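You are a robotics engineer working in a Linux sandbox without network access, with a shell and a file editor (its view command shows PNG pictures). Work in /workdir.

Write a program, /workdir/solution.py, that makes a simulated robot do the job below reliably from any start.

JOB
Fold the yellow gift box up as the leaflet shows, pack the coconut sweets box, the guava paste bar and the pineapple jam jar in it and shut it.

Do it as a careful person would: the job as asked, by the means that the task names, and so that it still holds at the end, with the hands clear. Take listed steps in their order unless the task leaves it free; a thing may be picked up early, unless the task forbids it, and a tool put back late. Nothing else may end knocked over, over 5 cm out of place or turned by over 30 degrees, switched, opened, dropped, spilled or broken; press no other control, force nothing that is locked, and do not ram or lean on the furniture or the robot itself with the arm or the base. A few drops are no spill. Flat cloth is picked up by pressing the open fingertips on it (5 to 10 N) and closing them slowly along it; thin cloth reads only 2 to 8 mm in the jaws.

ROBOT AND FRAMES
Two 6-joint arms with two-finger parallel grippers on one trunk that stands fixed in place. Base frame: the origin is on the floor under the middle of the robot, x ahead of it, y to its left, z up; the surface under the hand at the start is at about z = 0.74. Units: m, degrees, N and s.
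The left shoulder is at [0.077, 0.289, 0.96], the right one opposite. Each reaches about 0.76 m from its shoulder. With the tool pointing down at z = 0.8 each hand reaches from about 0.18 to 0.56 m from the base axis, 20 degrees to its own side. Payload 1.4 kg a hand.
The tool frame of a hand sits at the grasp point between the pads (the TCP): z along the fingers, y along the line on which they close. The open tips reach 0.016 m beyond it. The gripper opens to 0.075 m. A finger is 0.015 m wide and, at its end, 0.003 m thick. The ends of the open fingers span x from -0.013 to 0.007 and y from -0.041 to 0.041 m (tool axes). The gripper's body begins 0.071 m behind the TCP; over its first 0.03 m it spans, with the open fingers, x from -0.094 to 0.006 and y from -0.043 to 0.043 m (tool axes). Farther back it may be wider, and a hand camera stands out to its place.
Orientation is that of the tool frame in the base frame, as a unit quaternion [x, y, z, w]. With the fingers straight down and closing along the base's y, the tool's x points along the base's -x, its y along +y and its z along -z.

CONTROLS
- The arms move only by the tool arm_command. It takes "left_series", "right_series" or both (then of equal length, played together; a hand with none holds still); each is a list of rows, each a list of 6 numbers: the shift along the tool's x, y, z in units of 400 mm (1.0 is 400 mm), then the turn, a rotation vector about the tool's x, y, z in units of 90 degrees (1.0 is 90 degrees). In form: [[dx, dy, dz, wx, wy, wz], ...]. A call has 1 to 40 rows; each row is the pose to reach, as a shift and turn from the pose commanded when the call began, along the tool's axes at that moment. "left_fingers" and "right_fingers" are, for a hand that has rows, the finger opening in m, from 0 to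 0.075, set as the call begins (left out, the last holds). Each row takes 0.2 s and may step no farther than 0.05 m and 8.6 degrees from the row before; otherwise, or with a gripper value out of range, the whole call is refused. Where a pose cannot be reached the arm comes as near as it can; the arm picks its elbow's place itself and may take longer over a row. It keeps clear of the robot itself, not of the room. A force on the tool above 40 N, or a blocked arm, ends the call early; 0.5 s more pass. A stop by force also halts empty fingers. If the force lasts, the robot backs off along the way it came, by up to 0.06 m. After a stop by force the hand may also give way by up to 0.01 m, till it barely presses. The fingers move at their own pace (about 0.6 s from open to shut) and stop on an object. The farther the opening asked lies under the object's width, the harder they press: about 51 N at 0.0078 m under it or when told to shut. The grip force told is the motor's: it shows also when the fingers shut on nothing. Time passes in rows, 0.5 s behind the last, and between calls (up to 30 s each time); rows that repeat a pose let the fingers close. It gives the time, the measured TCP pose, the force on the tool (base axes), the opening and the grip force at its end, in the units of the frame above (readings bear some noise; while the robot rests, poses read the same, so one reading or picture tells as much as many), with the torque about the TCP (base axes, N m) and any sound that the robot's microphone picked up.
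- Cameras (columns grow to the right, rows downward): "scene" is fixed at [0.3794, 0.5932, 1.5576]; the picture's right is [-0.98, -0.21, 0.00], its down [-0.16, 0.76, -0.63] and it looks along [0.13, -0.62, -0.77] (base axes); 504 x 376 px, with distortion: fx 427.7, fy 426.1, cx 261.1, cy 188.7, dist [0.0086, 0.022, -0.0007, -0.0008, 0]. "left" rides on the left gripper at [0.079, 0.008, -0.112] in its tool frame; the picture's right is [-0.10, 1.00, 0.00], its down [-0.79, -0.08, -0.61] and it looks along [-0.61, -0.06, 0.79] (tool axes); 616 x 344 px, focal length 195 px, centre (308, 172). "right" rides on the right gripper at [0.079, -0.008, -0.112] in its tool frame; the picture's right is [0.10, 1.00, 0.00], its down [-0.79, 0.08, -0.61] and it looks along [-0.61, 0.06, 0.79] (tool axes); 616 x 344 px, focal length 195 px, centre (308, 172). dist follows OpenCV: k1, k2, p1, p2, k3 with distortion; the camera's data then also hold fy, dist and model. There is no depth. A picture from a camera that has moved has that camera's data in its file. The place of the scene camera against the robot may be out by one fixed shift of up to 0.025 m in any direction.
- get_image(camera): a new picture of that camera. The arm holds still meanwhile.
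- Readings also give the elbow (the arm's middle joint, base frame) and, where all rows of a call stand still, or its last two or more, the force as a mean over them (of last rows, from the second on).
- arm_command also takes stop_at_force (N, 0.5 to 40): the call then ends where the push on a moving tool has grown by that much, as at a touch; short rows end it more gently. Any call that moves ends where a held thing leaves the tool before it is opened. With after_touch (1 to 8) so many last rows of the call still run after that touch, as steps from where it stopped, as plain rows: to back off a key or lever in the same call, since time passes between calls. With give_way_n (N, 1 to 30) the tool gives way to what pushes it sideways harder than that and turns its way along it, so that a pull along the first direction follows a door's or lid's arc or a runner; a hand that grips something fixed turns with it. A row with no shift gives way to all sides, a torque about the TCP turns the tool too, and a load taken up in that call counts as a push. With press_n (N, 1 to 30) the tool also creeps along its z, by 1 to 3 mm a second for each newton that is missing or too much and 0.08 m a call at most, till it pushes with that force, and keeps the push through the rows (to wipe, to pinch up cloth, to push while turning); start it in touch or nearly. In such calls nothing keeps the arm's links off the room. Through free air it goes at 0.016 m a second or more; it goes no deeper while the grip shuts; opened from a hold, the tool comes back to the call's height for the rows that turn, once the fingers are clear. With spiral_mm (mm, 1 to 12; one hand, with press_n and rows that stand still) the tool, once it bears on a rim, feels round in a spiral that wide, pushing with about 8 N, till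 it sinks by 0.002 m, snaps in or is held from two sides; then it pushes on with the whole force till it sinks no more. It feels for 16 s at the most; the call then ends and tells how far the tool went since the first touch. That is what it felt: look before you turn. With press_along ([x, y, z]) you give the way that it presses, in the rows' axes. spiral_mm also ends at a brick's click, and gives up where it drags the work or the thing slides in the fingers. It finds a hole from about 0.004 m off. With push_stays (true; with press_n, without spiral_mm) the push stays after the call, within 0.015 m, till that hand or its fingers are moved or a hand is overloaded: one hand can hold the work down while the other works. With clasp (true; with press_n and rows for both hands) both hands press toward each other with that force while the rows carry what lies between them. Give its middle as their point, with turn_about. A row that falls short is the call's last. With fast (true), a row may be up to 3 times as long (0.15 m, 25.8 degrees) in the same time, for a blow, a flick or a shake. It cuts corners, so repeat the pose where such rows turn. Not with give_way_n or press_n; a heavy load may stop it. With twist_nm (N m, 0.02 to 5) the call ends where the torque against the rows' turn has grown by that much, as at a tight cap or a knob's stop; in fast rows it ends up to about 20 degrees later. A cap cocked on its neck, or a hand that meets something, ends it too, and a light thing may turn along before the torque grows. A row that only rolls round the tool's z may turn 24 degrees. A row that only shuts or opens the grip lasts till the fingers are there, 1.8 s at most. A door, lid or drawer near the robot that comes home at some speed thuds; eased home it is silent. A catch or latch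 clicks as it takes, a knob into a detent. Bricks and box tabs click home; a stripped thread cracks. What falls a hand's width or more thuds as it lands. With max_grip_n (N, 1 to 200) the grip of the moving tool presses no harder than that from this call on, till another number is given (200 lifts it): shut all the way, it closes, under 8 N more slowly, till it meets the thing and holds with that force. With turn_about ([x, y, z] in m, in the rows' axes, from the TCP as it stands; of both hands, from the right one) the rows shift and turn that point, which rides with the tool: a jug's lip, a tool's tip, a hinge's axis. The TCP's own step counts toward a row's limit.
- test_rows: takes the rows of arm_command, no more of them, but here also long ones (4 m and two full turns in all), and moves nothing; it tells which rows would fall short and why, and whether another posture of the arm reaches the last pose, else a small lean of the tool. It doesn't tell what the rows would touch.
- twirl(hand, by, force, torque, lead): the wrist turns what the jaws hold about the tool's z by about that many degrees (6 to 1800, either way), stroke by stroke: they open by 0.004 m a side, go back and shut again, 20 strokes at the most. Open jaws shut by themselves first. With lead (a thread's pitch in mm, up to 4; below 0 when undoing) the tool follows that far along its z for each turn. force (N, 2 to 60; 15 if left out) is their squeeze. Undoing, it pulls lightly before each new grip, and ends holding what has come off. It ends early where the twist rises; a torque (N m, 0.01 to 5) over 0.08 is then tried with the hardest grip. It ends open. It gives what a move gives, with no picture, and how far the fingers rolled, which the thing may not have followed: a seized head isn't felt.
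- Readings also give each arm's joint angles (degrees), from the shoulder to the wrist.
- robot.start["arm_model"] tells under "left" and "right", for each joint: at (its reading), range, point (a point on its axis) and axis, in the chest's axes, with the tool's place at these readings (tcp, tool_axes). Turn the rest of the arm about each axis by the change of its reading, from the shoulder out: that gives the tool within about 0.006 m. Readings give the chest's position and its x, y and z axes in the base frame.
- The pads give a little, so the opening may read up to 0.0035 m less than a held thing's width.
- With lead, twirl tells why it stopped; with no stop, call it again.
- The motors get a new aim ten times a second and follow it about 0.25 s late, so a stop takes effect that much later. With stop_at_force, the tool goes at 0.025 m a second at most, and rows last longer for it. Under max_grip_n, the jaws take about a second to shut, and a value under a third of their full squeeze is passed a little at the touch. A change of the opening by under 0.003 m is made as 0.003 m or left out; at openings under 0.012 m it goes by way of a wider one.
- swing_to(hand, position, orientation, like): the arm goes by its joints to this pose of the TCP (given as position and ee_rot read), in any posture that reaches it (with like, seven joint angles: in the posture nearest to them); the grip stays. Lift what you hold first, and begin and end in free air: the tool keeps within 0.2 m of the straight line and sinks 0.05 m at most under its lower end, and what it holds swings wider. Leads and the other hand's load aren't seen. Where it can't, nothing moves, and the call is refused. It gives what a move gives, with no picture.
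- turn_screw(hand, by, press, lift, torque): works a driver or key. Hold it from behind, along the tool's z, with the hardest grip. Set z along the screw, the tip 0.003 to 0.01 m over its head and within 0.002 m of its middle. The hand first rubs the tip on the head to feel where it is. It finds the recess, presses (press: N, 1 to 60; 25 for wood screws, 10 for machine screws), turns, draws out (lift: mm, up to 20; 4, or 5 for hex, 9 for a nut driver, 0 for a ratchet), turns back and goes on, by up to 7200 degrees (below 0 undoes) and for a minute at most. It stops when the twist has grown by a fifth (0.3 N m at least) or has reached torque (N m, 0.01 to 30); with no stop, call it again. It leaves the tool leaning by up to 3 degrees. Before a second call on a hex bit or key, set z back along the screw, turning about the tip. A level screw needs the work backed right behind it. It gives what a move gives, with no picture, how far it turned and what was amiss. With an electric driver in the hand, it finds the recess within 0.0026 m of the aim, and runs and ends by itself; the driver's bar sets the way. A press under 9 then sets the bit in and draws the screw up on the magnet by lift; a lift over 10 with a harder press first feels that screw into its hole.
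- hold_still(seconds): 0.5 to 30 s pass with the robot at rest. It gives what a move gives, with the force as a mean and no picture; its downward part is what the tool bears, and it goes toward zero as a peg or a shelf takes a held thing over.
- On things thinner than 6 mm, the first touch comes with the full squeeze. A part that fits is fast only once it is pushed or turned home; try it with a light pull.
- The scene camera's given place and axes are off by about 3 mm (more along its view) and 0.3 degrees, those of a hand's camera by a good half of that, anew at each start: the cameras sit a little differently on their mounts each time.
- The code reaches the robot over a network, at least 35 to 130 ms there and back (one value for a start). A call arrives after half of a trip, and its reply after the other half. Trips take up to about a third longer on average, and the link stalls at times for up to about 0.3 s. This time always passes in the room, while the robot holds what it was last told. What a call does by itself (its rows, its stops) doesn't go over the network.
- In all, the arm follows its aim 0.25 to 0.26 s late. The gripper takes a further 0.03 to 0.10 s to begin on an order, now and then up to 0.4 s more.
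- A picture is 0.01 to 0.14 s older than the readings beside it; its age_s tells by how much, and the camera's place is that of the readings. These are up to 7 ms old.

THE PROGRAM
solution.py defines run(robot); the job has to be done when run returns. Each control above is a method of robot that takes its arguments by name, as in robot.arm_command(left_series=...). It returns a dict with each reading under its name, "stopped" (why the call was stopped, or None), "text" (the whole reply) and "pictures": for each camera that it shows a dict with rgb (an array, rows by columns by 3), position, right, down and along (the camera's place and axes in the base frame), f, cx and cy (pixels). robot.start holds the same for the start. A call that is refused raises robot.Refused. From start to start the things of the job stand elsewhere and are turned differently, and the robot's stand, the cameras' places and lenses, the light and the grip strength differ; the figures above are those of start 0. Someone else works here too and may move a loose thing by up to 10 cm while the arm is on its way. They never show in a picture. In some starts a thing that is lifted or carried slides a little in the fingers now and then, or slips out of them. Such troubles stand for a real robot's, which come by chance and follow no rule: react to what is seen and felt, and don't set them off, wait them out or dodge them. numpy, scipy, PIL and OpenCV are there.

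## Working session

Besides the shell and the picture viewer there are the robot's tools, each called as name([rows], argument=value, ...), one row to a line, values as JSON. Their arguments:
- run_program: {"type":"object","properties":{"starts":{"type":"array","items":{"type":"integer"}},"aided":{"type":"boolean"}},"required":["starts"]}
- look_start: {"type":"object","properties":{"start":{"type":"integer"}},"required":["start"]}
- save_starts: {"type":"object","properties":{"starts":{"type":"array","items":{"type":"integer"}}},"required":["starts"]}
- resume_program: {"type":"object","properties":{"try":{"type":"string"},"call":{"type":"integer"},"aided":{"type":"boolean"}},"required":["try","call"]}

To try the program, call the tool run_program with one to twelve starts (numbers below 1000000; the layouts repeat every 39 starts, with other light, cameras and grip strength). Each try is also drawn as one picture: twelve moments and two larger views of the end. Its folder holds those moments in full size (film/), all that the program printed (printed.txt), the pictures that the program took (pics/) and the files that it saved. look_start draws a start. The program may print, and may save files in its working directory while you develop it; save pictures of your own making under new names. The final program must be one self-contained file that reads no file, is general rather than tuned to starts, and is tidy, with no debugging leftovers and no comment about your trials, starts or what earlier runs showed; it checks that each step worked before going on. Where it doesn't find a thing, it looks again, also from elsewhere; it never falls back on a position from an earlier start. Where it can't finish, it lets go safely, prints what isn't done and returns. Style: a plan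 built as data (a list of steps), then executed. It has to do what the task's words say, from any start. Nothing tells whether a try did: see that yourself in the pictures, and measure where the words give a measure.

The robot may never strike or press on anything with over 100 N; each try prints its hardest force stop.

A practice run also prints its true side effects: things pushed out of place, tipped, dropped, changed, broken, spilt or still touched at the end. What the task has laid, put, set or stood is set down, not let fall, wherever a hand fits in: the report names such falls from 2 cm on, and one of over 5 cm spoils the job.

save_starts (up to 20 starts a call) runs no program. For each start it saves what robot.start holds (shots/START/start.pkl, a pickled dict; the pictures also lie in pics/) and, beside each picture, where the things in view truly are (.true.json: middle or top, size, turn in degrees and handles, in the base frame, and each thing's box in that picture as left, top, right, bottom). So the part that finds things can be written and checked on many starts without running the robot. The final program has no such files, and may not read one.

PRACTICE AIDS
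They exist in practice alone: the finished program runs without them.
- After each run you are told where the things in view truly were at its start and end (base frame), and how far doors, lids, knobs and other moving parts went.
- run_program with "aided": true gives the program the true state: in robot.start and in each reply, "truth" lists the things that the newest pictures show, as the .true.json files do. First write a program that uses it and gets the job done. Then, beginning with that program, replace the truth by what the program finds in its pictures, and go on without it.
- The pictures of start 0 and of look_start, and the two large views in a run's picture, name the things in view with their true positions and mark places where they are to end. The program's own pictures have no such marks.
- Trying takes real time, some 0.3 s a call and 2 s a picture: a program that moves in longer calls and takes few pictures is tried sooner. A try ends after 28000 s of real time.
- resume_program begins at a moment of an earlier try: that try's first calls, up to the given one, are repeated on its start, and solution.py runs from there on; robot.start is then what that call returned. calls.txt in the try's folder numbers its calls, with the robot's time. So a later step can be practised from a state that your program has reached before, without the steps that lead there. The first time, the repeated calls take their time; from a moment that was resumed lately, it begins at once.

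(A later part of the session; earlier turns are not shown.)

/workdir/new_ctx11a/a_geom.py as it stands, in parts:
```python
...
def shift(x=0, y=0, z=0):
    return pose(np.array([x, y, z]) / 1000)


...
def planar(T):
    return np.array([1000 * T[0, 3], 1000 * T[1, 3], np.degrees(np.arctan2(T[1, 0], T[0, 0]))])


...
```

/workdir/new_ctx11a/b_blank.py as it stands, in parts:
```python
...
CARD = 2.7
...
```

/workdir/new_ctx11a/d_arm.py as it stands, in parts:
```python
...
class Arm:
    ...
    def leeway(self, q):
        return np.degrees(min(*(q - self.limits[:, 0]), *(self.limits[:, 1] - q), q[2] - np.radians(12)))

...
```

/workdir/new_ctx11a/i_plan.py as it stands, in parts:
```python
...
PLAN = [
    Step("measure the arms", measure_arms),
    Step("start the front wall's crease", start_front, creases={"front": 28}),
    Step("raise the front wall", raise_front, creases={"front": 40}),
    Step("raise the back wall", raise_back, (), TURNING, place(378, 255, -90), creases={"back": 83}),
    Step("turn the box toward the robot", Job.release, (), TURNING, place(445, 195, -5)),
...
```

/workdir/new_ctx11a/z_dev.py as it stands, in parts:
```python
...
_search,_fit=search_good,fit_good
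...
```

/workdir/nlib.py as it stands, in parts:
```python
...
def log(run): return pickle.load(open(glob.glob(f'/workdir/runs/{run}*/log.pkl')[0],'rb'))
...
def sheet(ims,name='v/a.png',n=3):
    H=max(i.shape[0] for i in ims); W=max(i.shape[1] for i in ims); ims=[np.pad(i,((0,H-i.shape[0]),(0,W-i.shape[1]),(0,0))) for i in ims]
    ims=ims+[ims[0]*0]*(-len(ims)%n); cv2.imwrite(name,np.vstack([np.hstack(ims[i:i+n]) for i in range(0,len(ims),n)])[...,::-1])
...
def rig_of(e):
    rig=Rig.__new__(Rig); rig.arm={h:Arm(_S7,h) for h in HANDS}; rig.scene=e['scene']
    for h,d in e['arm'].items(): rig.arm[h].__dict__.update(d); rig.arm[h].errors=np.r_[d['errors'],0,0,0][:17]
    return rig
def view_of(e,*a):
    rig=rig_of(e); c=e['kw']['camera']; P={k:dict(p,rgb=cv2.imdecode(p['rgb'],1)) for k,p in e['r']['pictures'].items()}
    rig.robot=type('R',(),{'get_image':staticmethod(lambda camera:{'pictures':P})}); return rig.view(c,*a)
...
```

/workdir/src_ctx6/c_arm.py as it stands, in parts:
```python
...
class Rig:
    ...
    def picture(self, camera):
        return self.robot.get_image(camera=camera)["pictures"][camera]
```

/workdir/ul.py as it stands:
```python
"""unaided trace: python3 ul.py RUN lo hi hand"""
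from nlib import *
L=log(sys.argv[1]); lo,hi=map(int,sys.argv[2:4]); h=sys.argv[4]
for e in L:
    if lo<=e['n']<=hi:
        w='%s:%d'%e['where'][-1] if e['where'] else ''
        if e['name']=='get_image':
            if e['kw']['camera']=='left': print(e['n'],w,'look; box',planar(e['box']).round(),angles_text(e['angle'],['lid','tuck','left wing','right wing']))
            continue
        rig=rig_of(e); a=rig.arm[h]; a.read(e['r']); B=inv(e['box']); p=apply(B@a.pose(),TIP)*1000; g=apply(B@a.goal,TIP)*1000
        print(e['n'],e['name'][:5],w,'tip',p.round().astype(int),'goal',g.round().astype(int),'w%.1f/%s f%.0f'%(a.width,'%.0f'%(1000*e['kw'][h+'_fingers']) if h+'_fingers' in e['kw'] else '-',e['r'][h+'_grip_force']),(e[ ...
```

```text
truly, parts that move: yellow gift box right front ear turns from 90 (shut) to 0 (open) degrees: -0 at the start, -0 to 152.8 on the way, 89.5 at the end; yellow gift box front wall turns from 90 (shut) to 0 (open) degrees: 0 at the start, 0 to 94.2 on the way, 89.2 at the end; yellow gift box right inner wall turns from 90 (shut) to 0 (open) degrees: 0 at the start, 0 to 106.6 on the way, 98.9 at the end; yellow gift box right wall top turns from 90 (shut) to 0 (open) degrees: 0 at the start, 0 to 98.8 on the way, 80.1 at the end; yellow gift box left front ear turns from 90 (shut) to 0 (open) degrees: -0 at the start, -0 to 160 on the way, 89.5 at the end; yellow gift box right outer wall turns from 90 (shut) to 0 (open) degrees: -0 at the start, -0.5 to 90.5 on the way, 89.5 at the end; yellow gift box left outer wall turns from 90 (shut) to 0 (open) degrees: -0 at the start, -0 to 90.5 on the way, 89.5 at the end; yellow gift box left wall top turns from 90 (shut) to 0 (open) degrees: 0 at the start, 0 to 98.1 on the way, 80.7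 at the end
pack the pineapple jam jar: the move was stopped: stopped in row 4 (right hand): the held thing left the tool; the commanded pose is now the measured one
15 FAIL n465 t697  
pack the pineapple jam jar: the move was stopped: stopped in row 6 (right hand): the held thing left the tool; the commanded pose is now the measured one
15 FAIL n479 t724  
END 656 1000.6 lid est 105.2

start 224: the program ran to its end; ended at 636 s after 416 calls; force stops 0; side effects: coconut sweets is still touched; picture: runs/096_start224/film.png
truly, at the start (base frame, m): yellow gift box middle [0.422, 0.139, 0.741], turned -76.0 degrees; coconut sweets box middle [0.581, -0.213, 0.765], turned -93.0 degrees; yellow gift box inside top [0.426, 0.14, 0.743], turned -76.0 degrees; guava paste bar middle [0.496, -0.203, 0.762], turned -93.0 degrees; pineapple jam jar middle [0.415, -0.194, 0.769], turned -96.0 degrees; yellow gift box front wall middle [0.343, 0.119, 0.741], turned to 0.0 degrees (shut 90.0, open 0.0); yellow gift box left front ear middle [0.314, 0.235, 0.741], turned to -0.0 degrees (shut 90.0, open 0.0); yellow gift box right front ear middle [0.373, 0.003, 0.741], turned to -0.0 degrees (shut 90.0, open 0.0); yellow gift box left outer wall middle [0.391, 0.259, 0.741], turned to -0.0 degrees (shut 90.0, open 0.0); yellow gift box left wall top middle [0.384, 0.287, 0.741], turned to 0.0 degrees (shut 90.0, open 0.0); yellow gift box right outer wall middle [0.453, 0.019, 0.741], turned to -0.0 degrees (shut 90.0, open 0.0); yellow gift box back wall middle [0.501, 0.159, 0.741], turned to -0.0 degrees (shut 90.0, open 0.0); yellow gift box left inner wall middle [0.377, 0.314, 0.741], turned to 0.0 degrees (shut 90.0, open 0.0); yellow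 gift box right wall top middle [0.46, -0.009, 0.741], turned to 0.0 degrees (shut 90.0, open 0.0); yellow gift box left back ear middle [0.47, 0.275, 0.741], turned to 0.0 degrees (shut 90.0, open 0.0); yellow gift box right inner wall middle [0.467, -0.037, 0.741], turned to 0.0 degrees (shut 90.0, open 0.0)
truly, at the end (base frame, m): yellow gift box middle [0.411, 0.113, 0.741], turned -58.0 degrees; coconut sweets box middle [0.593, -0.214, 0.814], turned -94.0 degrees; guava paste bar middle [0.496, -0.203, 0.762], turned -93.0 degrees; pineapple jam jar middle [0.415, -0.194, 0.769], turned -96.0 degrees; sweets board middle [0.496, -0.203, 0.745], turned -96.0 degrees; yellow gift box left lid wing middle [0.403, 0.232, 0.849], turned to 1.3 degrees (shut 90.0, open 0.0); yellow gift box left wall top middle [0.36, 0.193, 0.793], turned to 81.3 degrees (shut 90.0, open 0.0); yellow gift box left outer wall middle [0.358, 0.196, 0.767], turned to 89.5 degrees (shut 90.0, open 0.0); yellow gift box left inner wall middle [0.362, 0.19, 0.768], turned to 97.8 degrees (shut 90.0, open 0.0); yellow gift box tuck flap middle [0.459, 0.143, 0.924], turned to 0.9 degrees (shut 90.0, open 0.0); yellow gift box right wall top middle [0.461, 0.032, 0.793], turned to 80.1 degrees (shut 90.0, open 0.0); yellow gift box right outer wall middle [0.463, 0.029, 0.767], turned to 89.5 degrees (shut 90.0, open 0.0); yellow gift box right lid wing middle [0.515, 0.054, 0.849], turned to 0.4 degrees (shut 90.0, open 0.0); yellow gift box lid middle [0.459, 0.143, 0.847], turned to 0.4 degrees (shut 90.0, open 0.0); yellow gift box right inner wall middle [0.459, 0.035, 0.769], turned to 99.0 degrees (shut 90.0, open 0.0); yellow gift box right back ear middle [0.488, 0.049, 0.766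], turned to 89.5 degrees (shut 90.0, open 0.0)
truly, parts that move: yellow gift box front wall turns from 90 (shut) to 0 (open) degrees: 0 at the start, 0 to 95.1 on the way, 89.8 at the end; yellow gift box left front ear turns from 90 (shut) to 0 (open) degrees: -0 at the start, -0 to 158.2 on the way, 89.5 at the end; yellow gift box right front ear turns from 90 (shut) to 0 (open) degrees: -0 at the start, -0 to 151.6 on the way, 89.5 at the end; yellow gift box left outer wall turns from 90 (shut) to 0 (open) degrees: -0 at the start, -0 to 90.5 on the way, 89.5 at the end; yellow gift box left wall top turns from 90 (shut) to 0 (open) degrees: 0 at the start, 0 to 99.2 on the way, 81.3 at the end; yellow gift box right outer wall turns from 90 (shut) to 0 (open) degrees: -0 at the start, -0.7 to 90.5 on the way, 89.5 at the end; yellow gift box back wall turns from 90 (shut) to 0 (open) degrees: -0 at the start, -0 to 148.8 on the way, 89.4 at the end; yellow gift box left inner wall turns from 90 (shut) to 0 (open) degrees: 0 at the start, 0 to 109.3 on the way, 97.8 at the end
pack the coconut sweets box: the right arm can't reach [ 0.58 -0.2   0.81]
13 FAIL n416 t635  
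pack the coconut sweets box: the right arm can't reach [ 0.58 -0.21  0.83]
13 FAIL n416 t635  
pack the coconut sweets box: the right arm can't reach [ 0.58 -0.21  0.83]
13 FAIL n416 t635

start 225: the program ran to its end; ended at 729 s after 474 calls; force stops 0; side effects: guava paste bar was let fall 4 cm into its place; picture: runs/096_start225/film.png
truly, at the start (base frame, m): yellow gift box middle [0.417, 0.124, 0.741], turned -114.0 degrees; coconut sweets box middle [0.578, -0.201, 0.765], turned -81.0 degrees; yellow gift box inside top [0.421, 0.122, 0.743], turned -114.0 degrees; guava paste bar middle [0.493, -0.21, 0.762], turned -81.0 degrees; pineapple jam jar middle [0.412, -0.218, 0.769], turned -84.0 degrees; yellow gift box right front ear middle [0.295, 0.047, 0.741], turned to -0.0 degrees (shut 90.0, open 0.0); yellow gift box front wall middle [0.342, 0.157, 0.741], turned to 0.0 degrees (shut 90.0, open 0.0); yellow gift box right outer wall middle [0.366, 0.01, 0.741], turned to -0.0 degrees (shut 90.0, open 0.0); yellow gift box right wall top middle [0.355, -0.016, 0.741], turned to 0.0 degrees (shut 90.0, open 0.0); yellow gift box right inner wall middle [0.343, -0.042, 0.741], turned to 0.0 degrees (shut 90.0, open 0.0); sweets board middle [0.493, -0.21, 0.745], turned -84.0 degrees; yellow gift box right back ear middle [0.442, -0.019, 0.741], turned to 0.0 degrees (shut 90.0, open 0.0); yellow gift box back wall middle [0.492, 0.09, 0.741], turned to -0.0 degrees (shut 90.0, open 0.0); yellow gift box left front ear middle [0.392, 0.266, 0.741], turned to -0.0 degrees (shut 90.0, open 0.0); yellow gift box left outer wall middle [0.468, 0.237, 0.741], turned to -0.0 degrees (shut 90.0, open 0.0); yellow gift box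 left wall top middle [0.479, 0.263, 0.741], turned to 0.0 degrees (shut 90.0, open 0.0)
truly, at the end (base frame, m): yellow gift box middle [0.416, 0.119, 0.741], turned -59.0 degrees; coconut sweets box middle [0.39, 0.158, 0.758], turned -146.0 degrees; yellow gift box inside top [0.419, 0.121, 0.743], turned -59.0 degrees; guava paste bar middle [0.477, -0.144, 0.761], turned -93.0 degrees; pineapple jam jar middle [0.412, -0.218, 0.769], turned -84.0 degrees; yellow gift box left lid wing middle [0.409, 0.238, 0.849], turned to 1.3 degrees (shut 90.0, open 0.0); yellow gift box left wall top middle [0.366, 0.2, 0.793], turned to 82.2 degrees (shut 90.0, open 0.0); yellow gift box left outer wall middle [0.364, 0.203, 0.767], turned to 89.5 degrees (shut 90.0, open 0.0); yellow gift box left inner wall middle [0.368, 0.197, 0.768], turned to 96.9 degrees (shut 90.0, open 0.0); yellow gift box tuck flap middle [0.464, 0.148, 0.924], turned to 0.9 degrees (shut 90.0, open 0.0); sweets board middle [0.493, -0.21, 0.745], turned -84.0 degrees; yellow gift box lid middle [0.464, 0.149, 0.847], turned to 0.5 degrees (shut 90.0, open 0.0); yellow gift box back wall middle [0.464, 0.148, 0.767], turned to 89.4 degrees (shut 90.0, open 0.0); yellow gift box front wall middle [0.367, 0.089, 0.767], turned to 89.2 degrees (shut 90.0, open 0.0); yellow gift box right front ear middle [0.438, 0.021, 0.766], turned to 89.5 degrees (shut 90.0, open 0.0); yellow gift box right wall top middle [0.465, 0.038, 0.793], turned to 82.8 degrees (shut 90.0, open 0.0)
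truly, parts that move: yellow gift box right front ear turns from 90 (shut) to 0 (open) degrees: -0 at the start, -0 to 157.6 on the way, 89.5 at the end; yellow gift box front wall turns from 90 (shut) to 0 (open) degrees: 0 at the start, 0 to 96.9 on the way, 89.2 at the end; yellow gift box right outer wall turns from 90 (shut) to 0 (open) degrees: -0 at the start, -0.5 to 90.5 on the way, 89.5 at the end; yellow gift box right wall top turns from 90 (shut) to 0 (open) degrees: 0 at the start, 0 to 98.4 on the way, 82.8 at the end; yellow gift box right inner wall turns from 90 (shut) to 0 (open) degrees: 0 at the start, 0 to 109.2 on the way, 96.3 at the end; yellow gift box right back ear turns from 90 (shut) to 0 (open) degrees: 0 at the start, -28.1 to 157 on the way, 89.5 at the end; yellow gift box back wall turns from 90 (shut) to 0 (open) degrees: -0 at the start, -0 to 148.1 on the way, 89.4 at the end; yellow gift box left front ear turns from 90 (shut) to 0 (open) degrees: -0 at the start, -0 to 159.1 on the way, 89.5 at the end
pack the guava paste bar: the move was stopped: stopped in row 8 (right hand): the held thing left the tool; the commanded pose is now the measured one
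14 FAIL n450 t676  
pack the guava paste bar: the guava paste bar is no longer in its place
14 FAIL n460 t696  
pack the guava paste bar: the guava paste bar is no longer in its place
14 FAIL n474 t728

start 226: the program ran to its end; ended at 1002 s after 630 calls; force stops 0; side effects: none; picture: runs/096_start226/film.png
truly, at the start (base frame, m): yellow gift box middle [0.488, 0.141, 0.741], turned -80.0 degrees; coconut sweets box middle [0.605, -0.229, 0.765], turned -101.0 degrees; yellow gift box inside top [0.492, 0.141, 0.743], turned -80.0 degrees; guava paste bar middle [0.522, -0.208, 0.762], turned -101.0 degrees; pineapple jam jar middle [0.443, -0.188, 0.769], turned -104.0 degrees; yellow gift box front wall middle [0.407, 0.126, 0.741], turned to 0.0 degrees (shut 90.0, open 0.0); yellow gift box right front ear middle [0.429, 0.009, 0.741], turned to -0.0 degrees (shut 90.0, open 0.0); sweets board middle [0.522, -0.208, 0.745], turned -104.0 degrees; yellow gift box left front ear middle [0.388, 0.244, 0.741], turned to -0.0 degrees (shut 90.0, open 0.0); yellow gift box right outer wall middle [0.509, 0.018, 0.741], turned to -0.0 degrees (shut 90.0, open 0.0); yellow gift box right wall top middle [0.514, -0.01, 0.741], turned to 0.0 degrees (shut 90.0, open 0.0); yellow gift box right inner wall middle [0.519, -0.038, 0.741], turned to 0.0 degrees (shut 90.0, open 0.0); yellow gift box left outer wall middle [0.466, 0.263, 0.741], turned to -0.0 degrees (shut 90.0, open 0.0); yellow gift box left wall top middle [0.461, 0.291, 0.741], turned to 0.0 degrees (shut 90.0, open 0.0); yellow gift box back wall middle [0.569, 0.155, 0.741], turned to -0.0 degrees (shut 90.0, open 0.0); yellow gift box right back ear middle [0.588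, 0.037, 0.741], turned to 0.0 degrees (shut 90.0, open 0.0)
truly, at the end (base frame, m): yellow gift box left wall top middle [0.339, 0.195, 0.793], turned to 81.7 degrees (shut 90.0, open 0.0); yellow gift box left outer wall middle [0.336, 0.197, 0.767], turned to 89.5 degrees (shut 90.0, open 0.0); yellow gift box left inner wall middle [0.341, 0.192, 0.768], turned to 97.4 degrees (shut 90.0, open 0.0); yellow gift box left lid wing middle [0.344, 0.189, 0.772], turned to 88.8 degrees (shut 90.0, open 0.0); sweets board middle [0.522, -0.208, 0.745], turned -104.0 degrees; yellow gift box lid middle [0.405, 0.127, 0.79], turned to 91.0 degrees (shut 90.0, open 0.0); yellow gift box back wall middle [0.445, 0.166, 0.767], turned to 91.4 degrees (shut 90.0, open 0.0); yellow gift box front wall middle [0.365, 0.087, 0.767], turned to 89.1 degrees (shut 90.0, open 0.0); yellow gift box right wall top middle [0.472, 0.059, 0.793], turned to 79.9 degrees (shut 90.0, open 0.0); yellow gift box right outer wall middle [0.474, 0.057, 0.767], turned to 89.5 degrees (shut 90.0, open 0.0); yellow gift box right lid wing middle [0.466, 0.064, 0.772], turned to 88.8 degrees (shut 90.0, open 0.0); yellow gift box right inner wall middle [0.469, 0.062, 0.769], turned to 99.2 degrees (shut 90.0, open 0.0)
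truly, parts that move: yellow gift box front wall turns from 90 (shut) to 0 (open) degrees: 0 at the start, 0 to 93.9 on the way, 89.1 at the end; yellow gift box right front ear turns from 90 (shut) to 0 (open) degrees: -0 at the start, -0 to 148.7 on the way, 89.5 at the end; yellow gift box left front ear turns from 90 (shut) to 0 (open) degrees: -0 at the start, -0 to 157.6 on the way, 89.5 at the end; yellow gift box right outer wall turns from 90 (shut) to 0 (open) degrees: -0 at the start, -0.7 to 90.5 on the way, 89.5 at the end; yellow gift box right wall top turns from 90 (shut) to 0 (open) degrees: 0 at the start, 0 to 98.9 on the way, 79.9 at the end; yellow gift box right inner wall turns from 90 (shut) to 0 (open) degrees: 0 at the start, 0 to 109.7 on the way, 99.2 at the end; yellow gift box left outer wall turns from 90 (shut) to 0 (open) degrees: -0 at the start, -0 to 90.5 on the way, 89.5 at the end; yellow gift box left wall top turns from 90 (shut) to 0 (open) degrees: 0 at the start, 0 to 97.2 on the way, 81.7 at the end
END 630 1001.0 lid est 108.5

start 227: the program ran to its end; ended at 663 s after 452 calls; force stops 1, the hardest at 40 N; side effects: none; picture: runs/096_start227/film.png
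truly, at the start (base frame, m): yellow gift box middle [0.466, 0.116, 0.741], turned -128.0 degrees; coconut sweets box middle [0.595, -0.189, 0.765], turned -68.0 degrees; yellow gift box inside top [0.469, 0.113, 0.743], turned -128.0 degrees; guava paste bar middle [0.515, -0.216, 0.762], turned -68.0 degrees; pineapple jam jar middle [0.437, -0.243, 0.769], turned -71.0 degrees; yellow gift box right front ear middle [0.329, 0.07, 0.741], turned to -0.0 degrees (shut 90.0, open 0.0); yellow gift box front wall middle [0.401, 0.166, 0.741], turned to 0.0 degrees (shut 90.0, open 0.0); yellow gift box right outer wall middle [0.39, 0.017, 0.741], turned to -0.0 degrees (shut 90.0, open 0.0); yellow gift box right wall top middle [0.373, -0.005, 0.741], turned to 0.0 degrees (shut 90.0, open 0.0); yellow gift box right inner wall middle [0.355, -0.028, 0.741], turned to 0.0 degrees (shut 90.0, open 0.0); yellow gift box left front ear middle [0.474, 0.26, 0.741], turned to -0.0 degrees (shut 90.0, open 0.0); yellow gift box right back ear middle [0.457, -0.028, 0.741], turned to 0.0 degrees (shut 90.0, open 0.0); yellow gift box back wall middle [0.531, 0.066, 0.741], turned to -0.0 degrees (shut 90.0, open 0.0); yellow gift box left outer wall middle [0.541, 0.214, 0.741], turned to -0.0 degrees (shut 90.0, open 0.0); yellow gift box left wall top middle [0.559, 0.237, 0.741], turned to 0.0 degrees (shut 90.0, open 0.0); sweets board middle [0.515, -0.216, 0.745], turned -71.0 degrees
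truly, at the end (base frame, m): yellow gift box middle [0.435, 0.211, 0.741], turned -84.0 degrees; coconut sweets box middle [0.595, -0.189, 0.765], turned -68.0 degrees; yellow gift box inside top [0.439, 0.211, 0.743], turned -84.0 degrees; guava paste bar middle [0.515, -0.216, 0.762], turned -68.0 degrees; pineapple jam jar middle [0.437, -0.243, 0.769], turned -71.0 degrees; yellow gift box left wall top middle [0.425, 0.306, 0.793], turned to 80.8 degrees (shut 90.0, open 0.0); yellow gift box left lid wing middle [0.481, 0.322, 0.849], turned to 1.3 degrees (shut 90.0, open 0.0); yellow gift box left outer wall middle [0.425, 0.309, 0.767], turned to 89.5 degrees (shut 90.0, open 0.0); yellow gift box left inner wall middle [0.426, 0.302, 0.769], turned to 98.3 degrees (shut 90.0, open 0.0); yellow gift box tuck flap middle [0.491, 0.217, 0.924], turned to 0.9 degrees (shut 90.0, open 0.0); yellow gift box front wall middle [0.378, 0.205, 0.767], turned to 88.5 degrees (shut 90.0, open 0.0); yellow gift box lid middle [0.492, 0.217, 0.847], turned to 1.9 degrees (shut 90.0, open 0.0); sweets board middle [0.515, -0.216, 0.745], turned -71.0 degrees; yellow gift box back wall middle [0.492, 0.217, 0.767], turned to 88.6 degrees (shut 90.0, open 0.0); yellow gift box right front ear middle [0.412, 0.113, 0.766], turned to 89.3 degrees (shut 90.0, open 0.0); yellow gift box right lid wing middle [0.503, 0.112, 0.849], turned to 0.2 degrees (shut 90.0, open 0.0)
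truly, parts that move: yellow gift box right front ear turns from 90 (shut) to 0 (open) degrees: -0 at the start, -0 to 157 on the way, 89.3 at the end; yellow gift box front wall turns from 90 (shut) to 0 (open) degrees: 0 at the start, 0 to 96.3 on the way, 88.5 at the end; yellow gift box right outer wall turns from 90 (shut) to 0 (open) degrees: -0 at the start, -0.6 to 90.5 on the way, 41 at the end; yellow gift box right wall top turns from 90 (shut) to 0 (open) degrees: 0 at the start, 0 to 98.8 on the way, 57.2 at the end; yellow gift box right inner wall turns from 90 (shut) to 0 (open) degrees: 0 at the start, 0 to 60.1 on the way, 32.4 at the end; yellow gift box left front ear turns from 90 (shut) to 0 (open) degrees: -0 at the start, -0 to 160.2 on the way, 89.5 at the end; yellow gift box right back ear turns from 90 (shut) to 0 (open) degrees: 0 at the start, -32 to 156.3 on the way, 90.7 at the end; yellow gift box back wall turns from 90 (shut) to 0 (open) degrees: -0 at the start, -0 to 149 on the way, 88.6 at the end
lock the right wall: the move was stopped: stopped in row 5 (right hand): the force on the tool passed its limit at 40 N (the readings are from after the stop); the commanded pose is now the measured one
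12 FAIL n398 t586  
lock the right wall: the side wall is caught on its way
12 FAIL n425 t624  
lock the right wall: the side wall is caught on its way
12 FAIL n452 t662

start 228: the program ran to its end; ended at 1002 s after 653 calls; force stops 0; side effects: none; picture: runs/096_start228/film.png
truly, at the start (base frame, m): yellow gift box middle [0.466, 0.153, 0.741], turned -91.0 degrees; coconut sweets box middle [0.594, -0.19, 0.765], turned -69.0 degrees; yellow gift box inside top [0.47, 0.153, 0.743], turned -91.0 degrees; guava paste bar middle [0.513, -0.216, 0.762], turned -69.0 degrees; pineapple jam jar middle [0.435, -0.241, 0.769], turned -72.0 degrees; yellow gift box right front ear middle [0.382, 0.035, 0.741], turned to -0.0 degrees (shut 90.0, open 0.0); yellow gift box front wall middle [0.384, 0.155, 0.741], turned to 0.0 degrees (shut 90.0, open 0.0); yellow gift box right outer wall middle [0.463, 0.029, 0.741], turned to -0.0 degrees (shut 90.0, open 0.0); yellow gift box right wall top middle [0.462, 0.0, 0.741], turned to 0.0 degrees (shut 90.0, open 0.0); yellow gift box right inner wall middle [0.461, -0.028, 0.741], turned to 0.0 degrees (shut 90.0, open 0.0); yellow gift box left front ear middle [0.388, 0.274, 0.741], turned to -0.0 degrees (shut 90.0, open 0.0); sweets board middle [0.513, -0.216, 0.745], turned -72.0 degrees; yellow gift box right back ear middle [0.544, 0.031, 0.741], turned to 0.0 degrees (shut 90.0, open 0.0); yellow gift box left outer wall middle [0.469, 0.277, 0.741], turned to -0.0 degrees (shut 90.0, open 0.0); yellow gift box back wall middle [0.548, 0.151, 0.741], turned to -0.0 degrees (shut 90.0, open 0.0); yellow gift box left wall top middle [0.47, 0.306, 0.741], turned to 0.0 degrees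 (shut 90.0, open 0.0)
truly, at the end (base frame, m): yellow gift box left wall top middle [0.336, 0.194, 0.793], turned to 80.8 degrees (shut 90.0, open 0.0); yellow gift box left outer wall middle [0.333, 0.197, 0.767], turned to 89.5 degrees (shut 90.0, open 0.0); yellow gift box left inner wall middle [0.338, 0.192, 0.769], turned to 98.3 degrees (shut 90.0, open 0.0); yellow gift box left lid wing middle [0.341, 0.189, 0.772], turned to 88.8 degrees (shut 90.0, open 0.0); sweets board middle [0.513, -0.216, 0.745], turned -72.0 degrees; yellow gift box lid middle [0.403, 0.127, 0.79], turned to 90.9 degrees (shut 90.0, open 0.0); yellow gift box back wall middle [0.442, 0.166, 0.767], turned to 91.4 degrees (shut 90.0, open 0.0); yellow gift box tuck flap middle [0.364, 0.089, 0.766], turned to 89.7 degrees (shut 90.0, open 0.0); yellow gift box front wall middle [0.362, 0.087, 0.767], turned to 89.1 degrees (shut 90.0, open 0.0); yellow gift box right wall top middle [0.469, 0.059, 0.793], turned to 82.3 degrees (shut 90.0, open 0.0); yellow gift box right outer wall middle [0.471, 0.056, 0.767], turned to 89.5 degrees (shut 90.0, open 0.0); yellow gift box right inner wall middle [0.466, 0.061, 0.768], turned to 96.9 degrees (shut 90.0, open 0.0)
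truly, parts that move: yellow gift box right front ear turns from 90 (shut) to 0 (open) degrees: -0 at the start, -0 to 153.5 on the way, 89.5 at the end; yellow gift box front wall turns from 90 (shut) to 0 (open) degrees: 0 at the start, 0 to 96.3 on the way, 89.1 at the end; yellow gift box right outer wall turns from 90 (shut) to 0 (open) degrees: -0 at the start, -0.6 to 90.5 on the way, 89.5 at the end; yellow gift box right wall top turns from 90 (shut) to 0 (open) degrees: 0 at the start, 0 to 99.1 on the way, 82.3 at the end; yellow gift box right inner wall turns from 90 (shut) to 0 (open) degrees: 0 at the start, 0 to 111.3 on the way, 96.9 at the end; yellow gift box left front ear turns from 90 (shut) to 0 (open) degrees: -0 at the start, -0 to 159.4 on the way, 89.5 at the end; yellow gift box right back ear turns from 90 (shut) to 0 (open) degrees: 0 at the start, -22.5 to 156.5 on the way, 89.5 at the end; yellow gift box left outer wall turns from 90 (shut) to 0 (open) degrees: -0 at the start, -0 to 90.5 on the way, 89.5 at the end
pack the guava paste bar: the move was stopped: stopped in row 4 (right hand): the held thing left the tool; the commanded pose is now the measured one
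14 FAIL n456 t688  
END 653 1002.1 lid est 101.3

start 229: the program ran to its end; ended at 937 s after 622 calls; force stops 0; side effects: none; picture: runs/096_start229/film.png
truly, at the start (base frame, m): yellow gift box middle [0.471, 0.139, 0.741], turned -127.0 degrees; coconut sweets box middle [0.607, -0.223, 0.765], turned -90.0 degrees; yellow gift box inside top [0.474, 0.137, 0.743], turned -127.0 degrees; guava paste bar middle [0.522, -0.218, 0.762], turned -90.0 degrees; pineapple jam jar middle [0.44, -0.214, 0.769], turned -93.0 degrees; yellow gift box right front ear middle [0.334, 0.093, 0.741], turned to -0.0 degrees (shut 90.0, open 0.0); yellow gift box right outer wall middle [0.396, 0.041, 0.741], turned to -0.0 degrees (shut 90.0, open 0.0); yellow gift box right wall top middle [0.378, 0.018, 0.741], turned to 0.0 degrees (shut 90.0, open 0.0); yellow gift box front wall middle [0.406, 0.189, 0.741], turned to 0.0 degrees (shut 90.0, open 0.0); yellow gift box right inner wall middle [0.361, -0.005, 0.741], turned to 0.0 degrees (shut 90.0, open 0.0); yellow gift box right back ear middle [0.463, -0.005, 0.741], turned to 0.0 degrees (shut 90.0, open 0.0); yellow gift box back wall middle [0.536, 0.089, 0.741], turned to -0.0 degrees (shut 90.0, open 0.0); yellow gift box left front ear middle [0.479, 0.283, 0.741], turned to -0.0 degrees (shut 90.0, open 0.0); sweets board middle [0.522, -0.218, 0.745], turned -93.0 degrees; yellow gift box left outer wall middle [0.546, 0.238, 0.741], turned to -0.0 degrees (shut 90.0, open 0.0); yellow gift box right lid wing middle [0.538, -0.044, 0.741], turned to 0.0 degrees (shut 90.0, open 0.0)
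truly, at the end (base frame, m): yellow gift box left wall top middle [0.347, 0.195, 0.793], turned to 83.0 degrees (shut 90.0, open 0.0); yellow gift box left outer wall middle [0.345, 0.197, 0.767], turned to 89.5 degrees (shut 90.0, open 0.0); yellow gift box left inner wall middle [0.35, 0.192, 0.768], turned to 96.1 degrees (shut 90.0, open 0.0); sweets board middle [0.522, -0.218, 0.745], turned -93.0 degrees; yellow gift box lid middle [0.415, 0.127, 0.79], turned to 90.7 degrees (shut 90.0, open 0.0); yellow gift box front wall middle [0.374, 0.087, 0.767], turned to 89.1 degrees (shut 90.0, open 0.0); yellow gift box right wall top middle [0.481, 0.059, 0.793], turned to 80.6 degrees (shut 90.0, open 0.0); yellow gift box right outer wall middle [0.484, 0.057, 0.767], turned to 89.5 degrees (shut 90.0, open 0.0); yellow gift box right lid wing middle [0.474, 0.066, 0.772], turned to 94.6 degrees (shut 90.0, open 0.0); yellow gift box right inner wall middle [0.479, 0.062, 0.769], turned to 98.5 degrees (shut 90.0, open 0.0)
truly, parts that move: yellow gift box right front ear turns from 90 (shut) to 0 (open) degrees: -0 at the start, -0 to 153.8 on the way, 89.5 at the end; yellow gift box right outer wall turns from 90 (shut) to 0 (open) degrees: -0 at the start, -0.8 to 90.5 on the way, 89.5 at the end; yellow gift box right wall top turns from 90 (shut) to 0 (open) degrees: 0 at the start, 0 to 98.9 on the way, 80.6 at the end; yellow gift box front wall turns from 90 (shut) to 0 (open) degrees: 0 at the start, 0 to 97 on the way, 89.1 at the end; yellow gift box right inner wall turns from 90 (shut) to 0 (open) degrees: 0 at the start, 0 to 110.1 on the way, 98.5 at the end; yellow gift box right back ear turns from 90 (shut) to 0 (open) degrees: 0 at the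 start, -30.3 to 153.9 on the way, 89.5 at the end; yellow gift box back wall turns from 90 (shut) to 0 (open) degrees: -0 at the start, -0 to 148.6 on the way, 91.4 at the end; yellow gift box left front ear turns from 90 (shut) to 0 (open) degrees: -0 at the start, -0 to 158.2 on the way, 89.5 at the end
END 622 936.6 lid est 101.0

start 230: the program ran to its end; ended at 1014 s after 633 calls; force stops 0; side effects: none; picture: runs/096_start230/film.png
truly, at the start (base frame, m): yellow gift box middle [0.493, 0.06, 0.741], turned -72.0 degrees; coconut sweets box middle [0.61, -0.186, 0.765], turned -63.0 degrees; yellow gift box inside top [0.497, 0.061, 0.743], turned -72.0 degrees; guava paste bar middle [0.533, -0.222, 0.762], turned -63.0 degrees; pineapple jam jar middle [0.458, -0.255, 0.769], turned -66.0 degrees; yellow gift box left front ear middle [0.38, 0.149, 0.741], turned to -0.0 degrees (shut 90.0, open 0.0); yellow gift box front wall middle [0.415, 0.035, 0.741], turned to 0.0 degrees (shut 90.0, open 0.0); yellow gift box left outer wall middle [0.455, 0.178, 0.741], turned to -0.0 degrees (shut 90.0, open 0.0); yellow gift box left wall top middle [0.446, 0.205, 0.741], turned to 0.0 degrees (shut 90.0, open 0.0); yellow gift box left inner wall middle [0.437, 0.232, 0.741], turned to 0.0 degrees (shut 90.0, open 0.0); yellow gift box right front ear middle [0.453, -0.079, 0.741], turned to -0.0 degrees (shut 90.0, open 0.0); yellow gift box left back ear middle [0.533, 0.198, 0.741], turned to 0.0 degrees (shut 90.0, open 0.0); yellow gift box back wall middle [0.571, 0.085, 0.741], turned to -0.0 degrees (shut 90.0, open 0.0); yellow gift box right outer wall middle [0.531, -0.058, 0.741], turned to -0.0 degrees (shut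 90.0, open 0.0); yellow gift box right wall top middle [0.54, -0.086, 0.741], turned to 0.0 degrees (shut 90.0, open 0.0); sweets board middle [0.533, -0.222, 0.745], turned -66.0 degrees
truly, at the end (base frame, m): yellow gift box left wall top middle [0.347, 0.188, 0.793], turned to 81.6 degrees (shut 90.0, open 0.0); yellow gift box left outer wall middle [0.345, 0.191, 0.767], turned to 89.5 degrees (shut 90.0, open 0.0); yellow gift box left inner wall middle [0.35, 0.186, 0.768], turned to 97.6 degrees (shut 90.0, open 0.0); yellow gift box left lid wing middle [0.353, 0.181, 0.772], turned to 93.4 degrees (shut 90.0, open 0.0); sweets board middle [0.533, -0.222, 0.745], turned -66.0 degrees; yellow gift box lid middle [0.413, 0.12, 0.79], turned to 91.0 degrees (shut 90.0, open 0.0); yellow gift box back wall middle [0.453, 0.158, 0.767], turned to 91.4 degrees (shut 90.0, open 0.0); yellow gift box front wall middle [0.371, 0.08, 0.767], turned to 89.1 degrees (shut 90.0, open 0.0); yellow gift box right wall top middle [0.478, 0.05, 0.793], turned to 82.0 degrees (shut 90.0, open 0.0); yellow gift box right outer wall middle [0.48, 0.048, 0.767], turned to 89.5 degrees (shut 90.0, open 0.0); yellow gift box right inner wall middle [0.476, 0.053, 0.768], turned to 97.1 degrees (shut 90.0, open 0.0)
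truly, parts that move: yellow gift box left front ear turns from 90 (shut) to 0 (open) degrees: -0 at the start, -0 to 157.9 on the way, 89.5 at the end; yellow gift box front wall turns from 90 (shut) to 0 (open) degrees: 0 at the start, 0 to 96.7 on the way, 89.1 at the end; yellow gift box left outer wall turns from 90 (shut) to 0 (open) degrees: -0 at the start, -0 to 90.5 on the way, 89.5 at the end; yellow gift box left wall top turns from 90 (shut) to 0 (open) degrees: 0 at the start, 0 to 99.4 on the way, 81.6 at the end; yellow gift box left inner wall turns from 90 (shut) to 0 (open) degrees: 0 at the start, 0 to 107.5 on the way, 97.6 at the end; yellow gift box right front ear turns from 90 (shut) to 0 (open) degrees: -0 at the start, -0 to 154.6 on the way, 89.5 at the end; yellow gift box left back ear turns from 90 (shut) to 0 (open) degrees: 0 at the start, -31.5 to 145.5 on the way, 89.5 at the end; yellow gift box back wall turns from 90 (shut) to 0 (open) degrees: -0 at the start, -0.1 to 148.9 on the way, 91.4 at the end
END 633 1013.7 lid est 100.6
```

```bash
cd /workdir; python3 ul.py 096_start224 404 416 right; python3 - <<'E'
from nlib import *
L=log('096_start224')
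for e in L[-6:]:
    rig=rig_of(e); a=rig.arm['right']; print(e['n'],np.degrees(a.q).round(),'leeway',round(a.leeway(a.q)),[w[0] for w in e['where']])
print(np.degrees(a.limits).round().tolist())
E
```

```text
404 arm_c pack:1326 tip [ -62 -202  153] goal [ -61 -204  155] w63.4/64 f0 
406 arm_c pack:1326 tip [-47   1 128] goal [-45   0 130] w63.4/64 f0 
408 arm_c pack:1326 tip [-160 -376  154] goal [-159 -378  155] w63.4/64 f0 
410 arm_c pack:1326 tip [ -29 -356  118] goal [ -30 -354  114] w63.4/- f0 
411 arm_c pack:1326 tip [ -17 -362   85] goal [ -17 -362   79] w63.4/- f0 
413 arm_c pack:1326 tip [ -22 -366   12] goal [ -19 -368   16] w63.4/- f0 
414 arm_c pack:1326 tip [ -18 -369   14] goal [ -19 -368   16] w41.7/0 f21 
415 arm_c pack:1326 tip [ -22 -368   18] goal [ -19 -368   24] w41.7/- f21 
416 arm_c pack:1328 tip [ -22 -368   46] goal [ -19 -368   61] w41.7/- f21 
411 [  1.  63.  36.  78.  49. -80.] leeway 10 ['pick_up', 'pack']
412 [  1.  72.  26.  79.  49. -80.] leeway 9 ['pick_up', 'pack']
413 [  1.  72.  26.  79.  49. -80.] leeway 9 ['pick_up', 'pack']
414 [  0.  77.  32.  70.  49. -83.] leeway 18 ['pick_up', 'pack']
415 [  0.  77.  31.  70.  49. -83.] leeway 18 ['move_good', 'pick_up', 'pack']
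416 [  0.  78.  29.  73.  49. -83.] leeway 15 ['move_good', 'bring_to_slot', 'pack']
[[-148.0, 173.0], [-88.0, 118.0], [2.0, 175.0], [-88.0, 88.0], [2.0, 178.0], [-118.0, 118.0]]
```

```bash
cd /workdir && cat runs/096_start225/detail.txt | tail -16; python3 ul.py 096_start225 438 474 right | grep -v look; python3 - <<'E'
from nlib import *
L=log('096_start225'); ims=[]
for e in L:
    if e['n']>450 and e['name']=='get_image': im=view_of(e).picture['rgb'].copy(); cv2.putText(im,str(e['n']),(4,14),0,.5,(255,0,255),1); ims.append(im)
sheet(ims[:6])
E
```

```text
   search 410 coco 0.07 None
   search 412 coco 0.09 None
   search 414 coco 0.19 None
13 ok n435 t642  
  ! 446 stopped in row 8 (right hand): the held thing left [('pack', 1328)]
14 FAIL n450 t676  
   search 452 guav 0.41 None
   search 454 guav 0.56 None
   fit 457 guav 0.29 None
14 FAIL n460 t696  
   search 462 guav 0.45 None
   search 464 guav 0.53 None
   search 466 guav 0.24 None
   search 468 guav 0.43 None
   fit 471 guav 0.30 None
14 FAIL n474 t728  
439 arm_c pack:1326 tip [-118 -311  112] goal [-116 -309  113] w58.3/- f0 
440 arm_c pack:1326 tip [-102 -319   77] goal [-103 -317   78] w58.3/- f0 
442 arm_c pack:1326 tip [-104 -318   17] goal [-104 -318   18] w58.3/- f0 
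443 arm_c pack:1326 tip [-105 -318   18] goal [-104 -318   18] w35.7/0 f20 
444 arm_c pack:1326 tip [-105 -318   23] goal [-104 -318   26] w35.7/- f20 
445 arm_c pack:1328 tip [-105 -318   61] goal [-104 -318   63] w35.7/- f20 
446 arm_c pack:1328 tip [ -55 -237   64] goal [ -12 -165   63] w7.5/- f0 row 8 (right hand): the held thing left the tool;
447 swing pack:1328 tip [ -55 -237   64] goal [ -12 -165   63] w0.0/- f0 
448 arm_c withdraw:824 tip [ -55 -236   63] goal [ -55 -237   64] w0.0/0 f0 
449 arm_c withdraw:825 tip [ -79 -253  131] goal [ -79 -253  133] w0.0/- f0 
450 arm_c withdraw:827 tip [-255 -260  191] goal [-254 -259  190] w0.0/- f0 
451 arm_c pack:1326 tip [ -98 -328  143] goal [ -96 -327  145] w58.0/58 f0 
453 arm_c pack:1326 tip [ -62 -212  153] goal [ -61 -214  155] w58.0/58 f0 
455 arm_c pack:1326 tip [ -95 -247  106] goal [ -93 -245  109] w58.0/- f0 
456 arm_c pack:1326 tip [ -80 -254   71] goal [ -80 -253   74] w58.0/- f0 
458 arm_c withdraw:824 tip [ -82 -254   72] goal [ -80 -253   74] w69.9/70 f0 
459 arm_c withdraw:825 tip [ -98 -277  141] goal [ -97 -277  143] w69.9/- f0 
460 arm_c withdraw:827 tip [-256 -259  190] goal [-254 -259  190] w69.9/- f0 
461 arm_c pack:1326 tip [ -98 -327  143] goal [ -96 -327  145] w57.7/58 f0 
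463 arm_c pack:1326 tip [ -62 -211  153] goal [ -61 -214  155] w57.7/58 f0 
465 arm_c pack:1326 tip [-47   1 129] goal [-45   0 130] w57.7/58 f0 
467 arm_c pack:1326 tip [-159 -391  154] goal [-158 -389  155] w57.7/58 f0 
469 arm_c pack:1326 tip [ -94 -245  106] goal [ -93 -245  107] w57.7/- f0 
470 arm_c pack:1326 tip [ -82 -252   70] goal [ -80 -253   72] w57.7/- f0 
472 arm_c withdraw:824 tip [ -80 -253   72] goal [ -80 -253   72] w69.6/70 f0 
473 arm_c withdraw:825 tip [ -96 -277  140] goal [ -95 -277  142] w69.6/- f0 
474 arm_c withdraw:827 tip [-253 -259  192] goal [-254 -259  190] w69.6/- f0 
```

View /workdir/v/a.png

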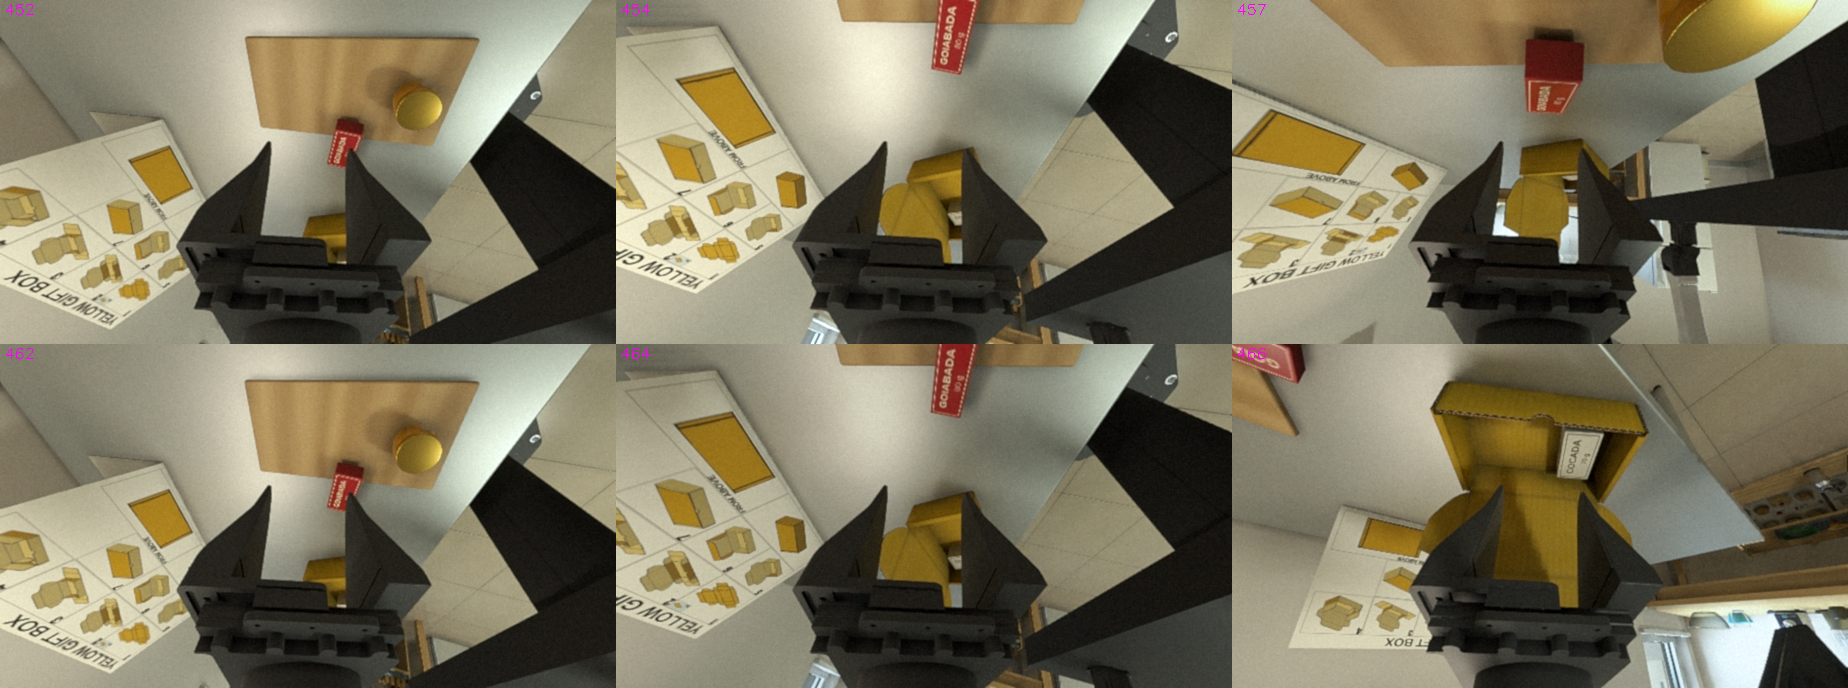

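```bash
cd /workdir && grep -v " ok " runs/096_start222/detail.txt; python3 - <<'E'
from nlib import *
L=log('096_start222'); ims=[]
for e in L:
    if e['name']=='get_image' and e['step'] in(13,14,15) and [w[0] for w in e['where']]==['pack']:
        v=view_of(e); g=PLAN[e['step']].arguments[0]; T,s=_search(v,g,e['box']@shift(3,g.slot,CARD),30); print(e['n'],g.name,round(s,2),planar(inv(e['box'])@T).round()-(0,g.slot,0))
        im=v.picture['rgb'].copy(); cv2.putText(im,str(e['n']),(4,14),0,.5,(255,0,255),1); ims.append(im[:260,120:500])
sheet(ims[:6],n=5)
E
```

```text
  ! 306 stopped in row 3 (left hand): the held thing left  [('lock_side', 1205)]
   search 404 coco 0.55 None
13 FAIL n428 t644  
   search 430 coco 0.31 None
   search 432 coco 0.07 None
   search 473 guav 0.59 None
14 FAIL n476 t729  
   search 478 guav 0.14 None
   search 480 guav 0.10 None
   fit 485 guav 0.39 NoneTraceback (most recent call last):
  File "<stdin>", line 5, in <module>
NameError: name '_search' is not defined
```

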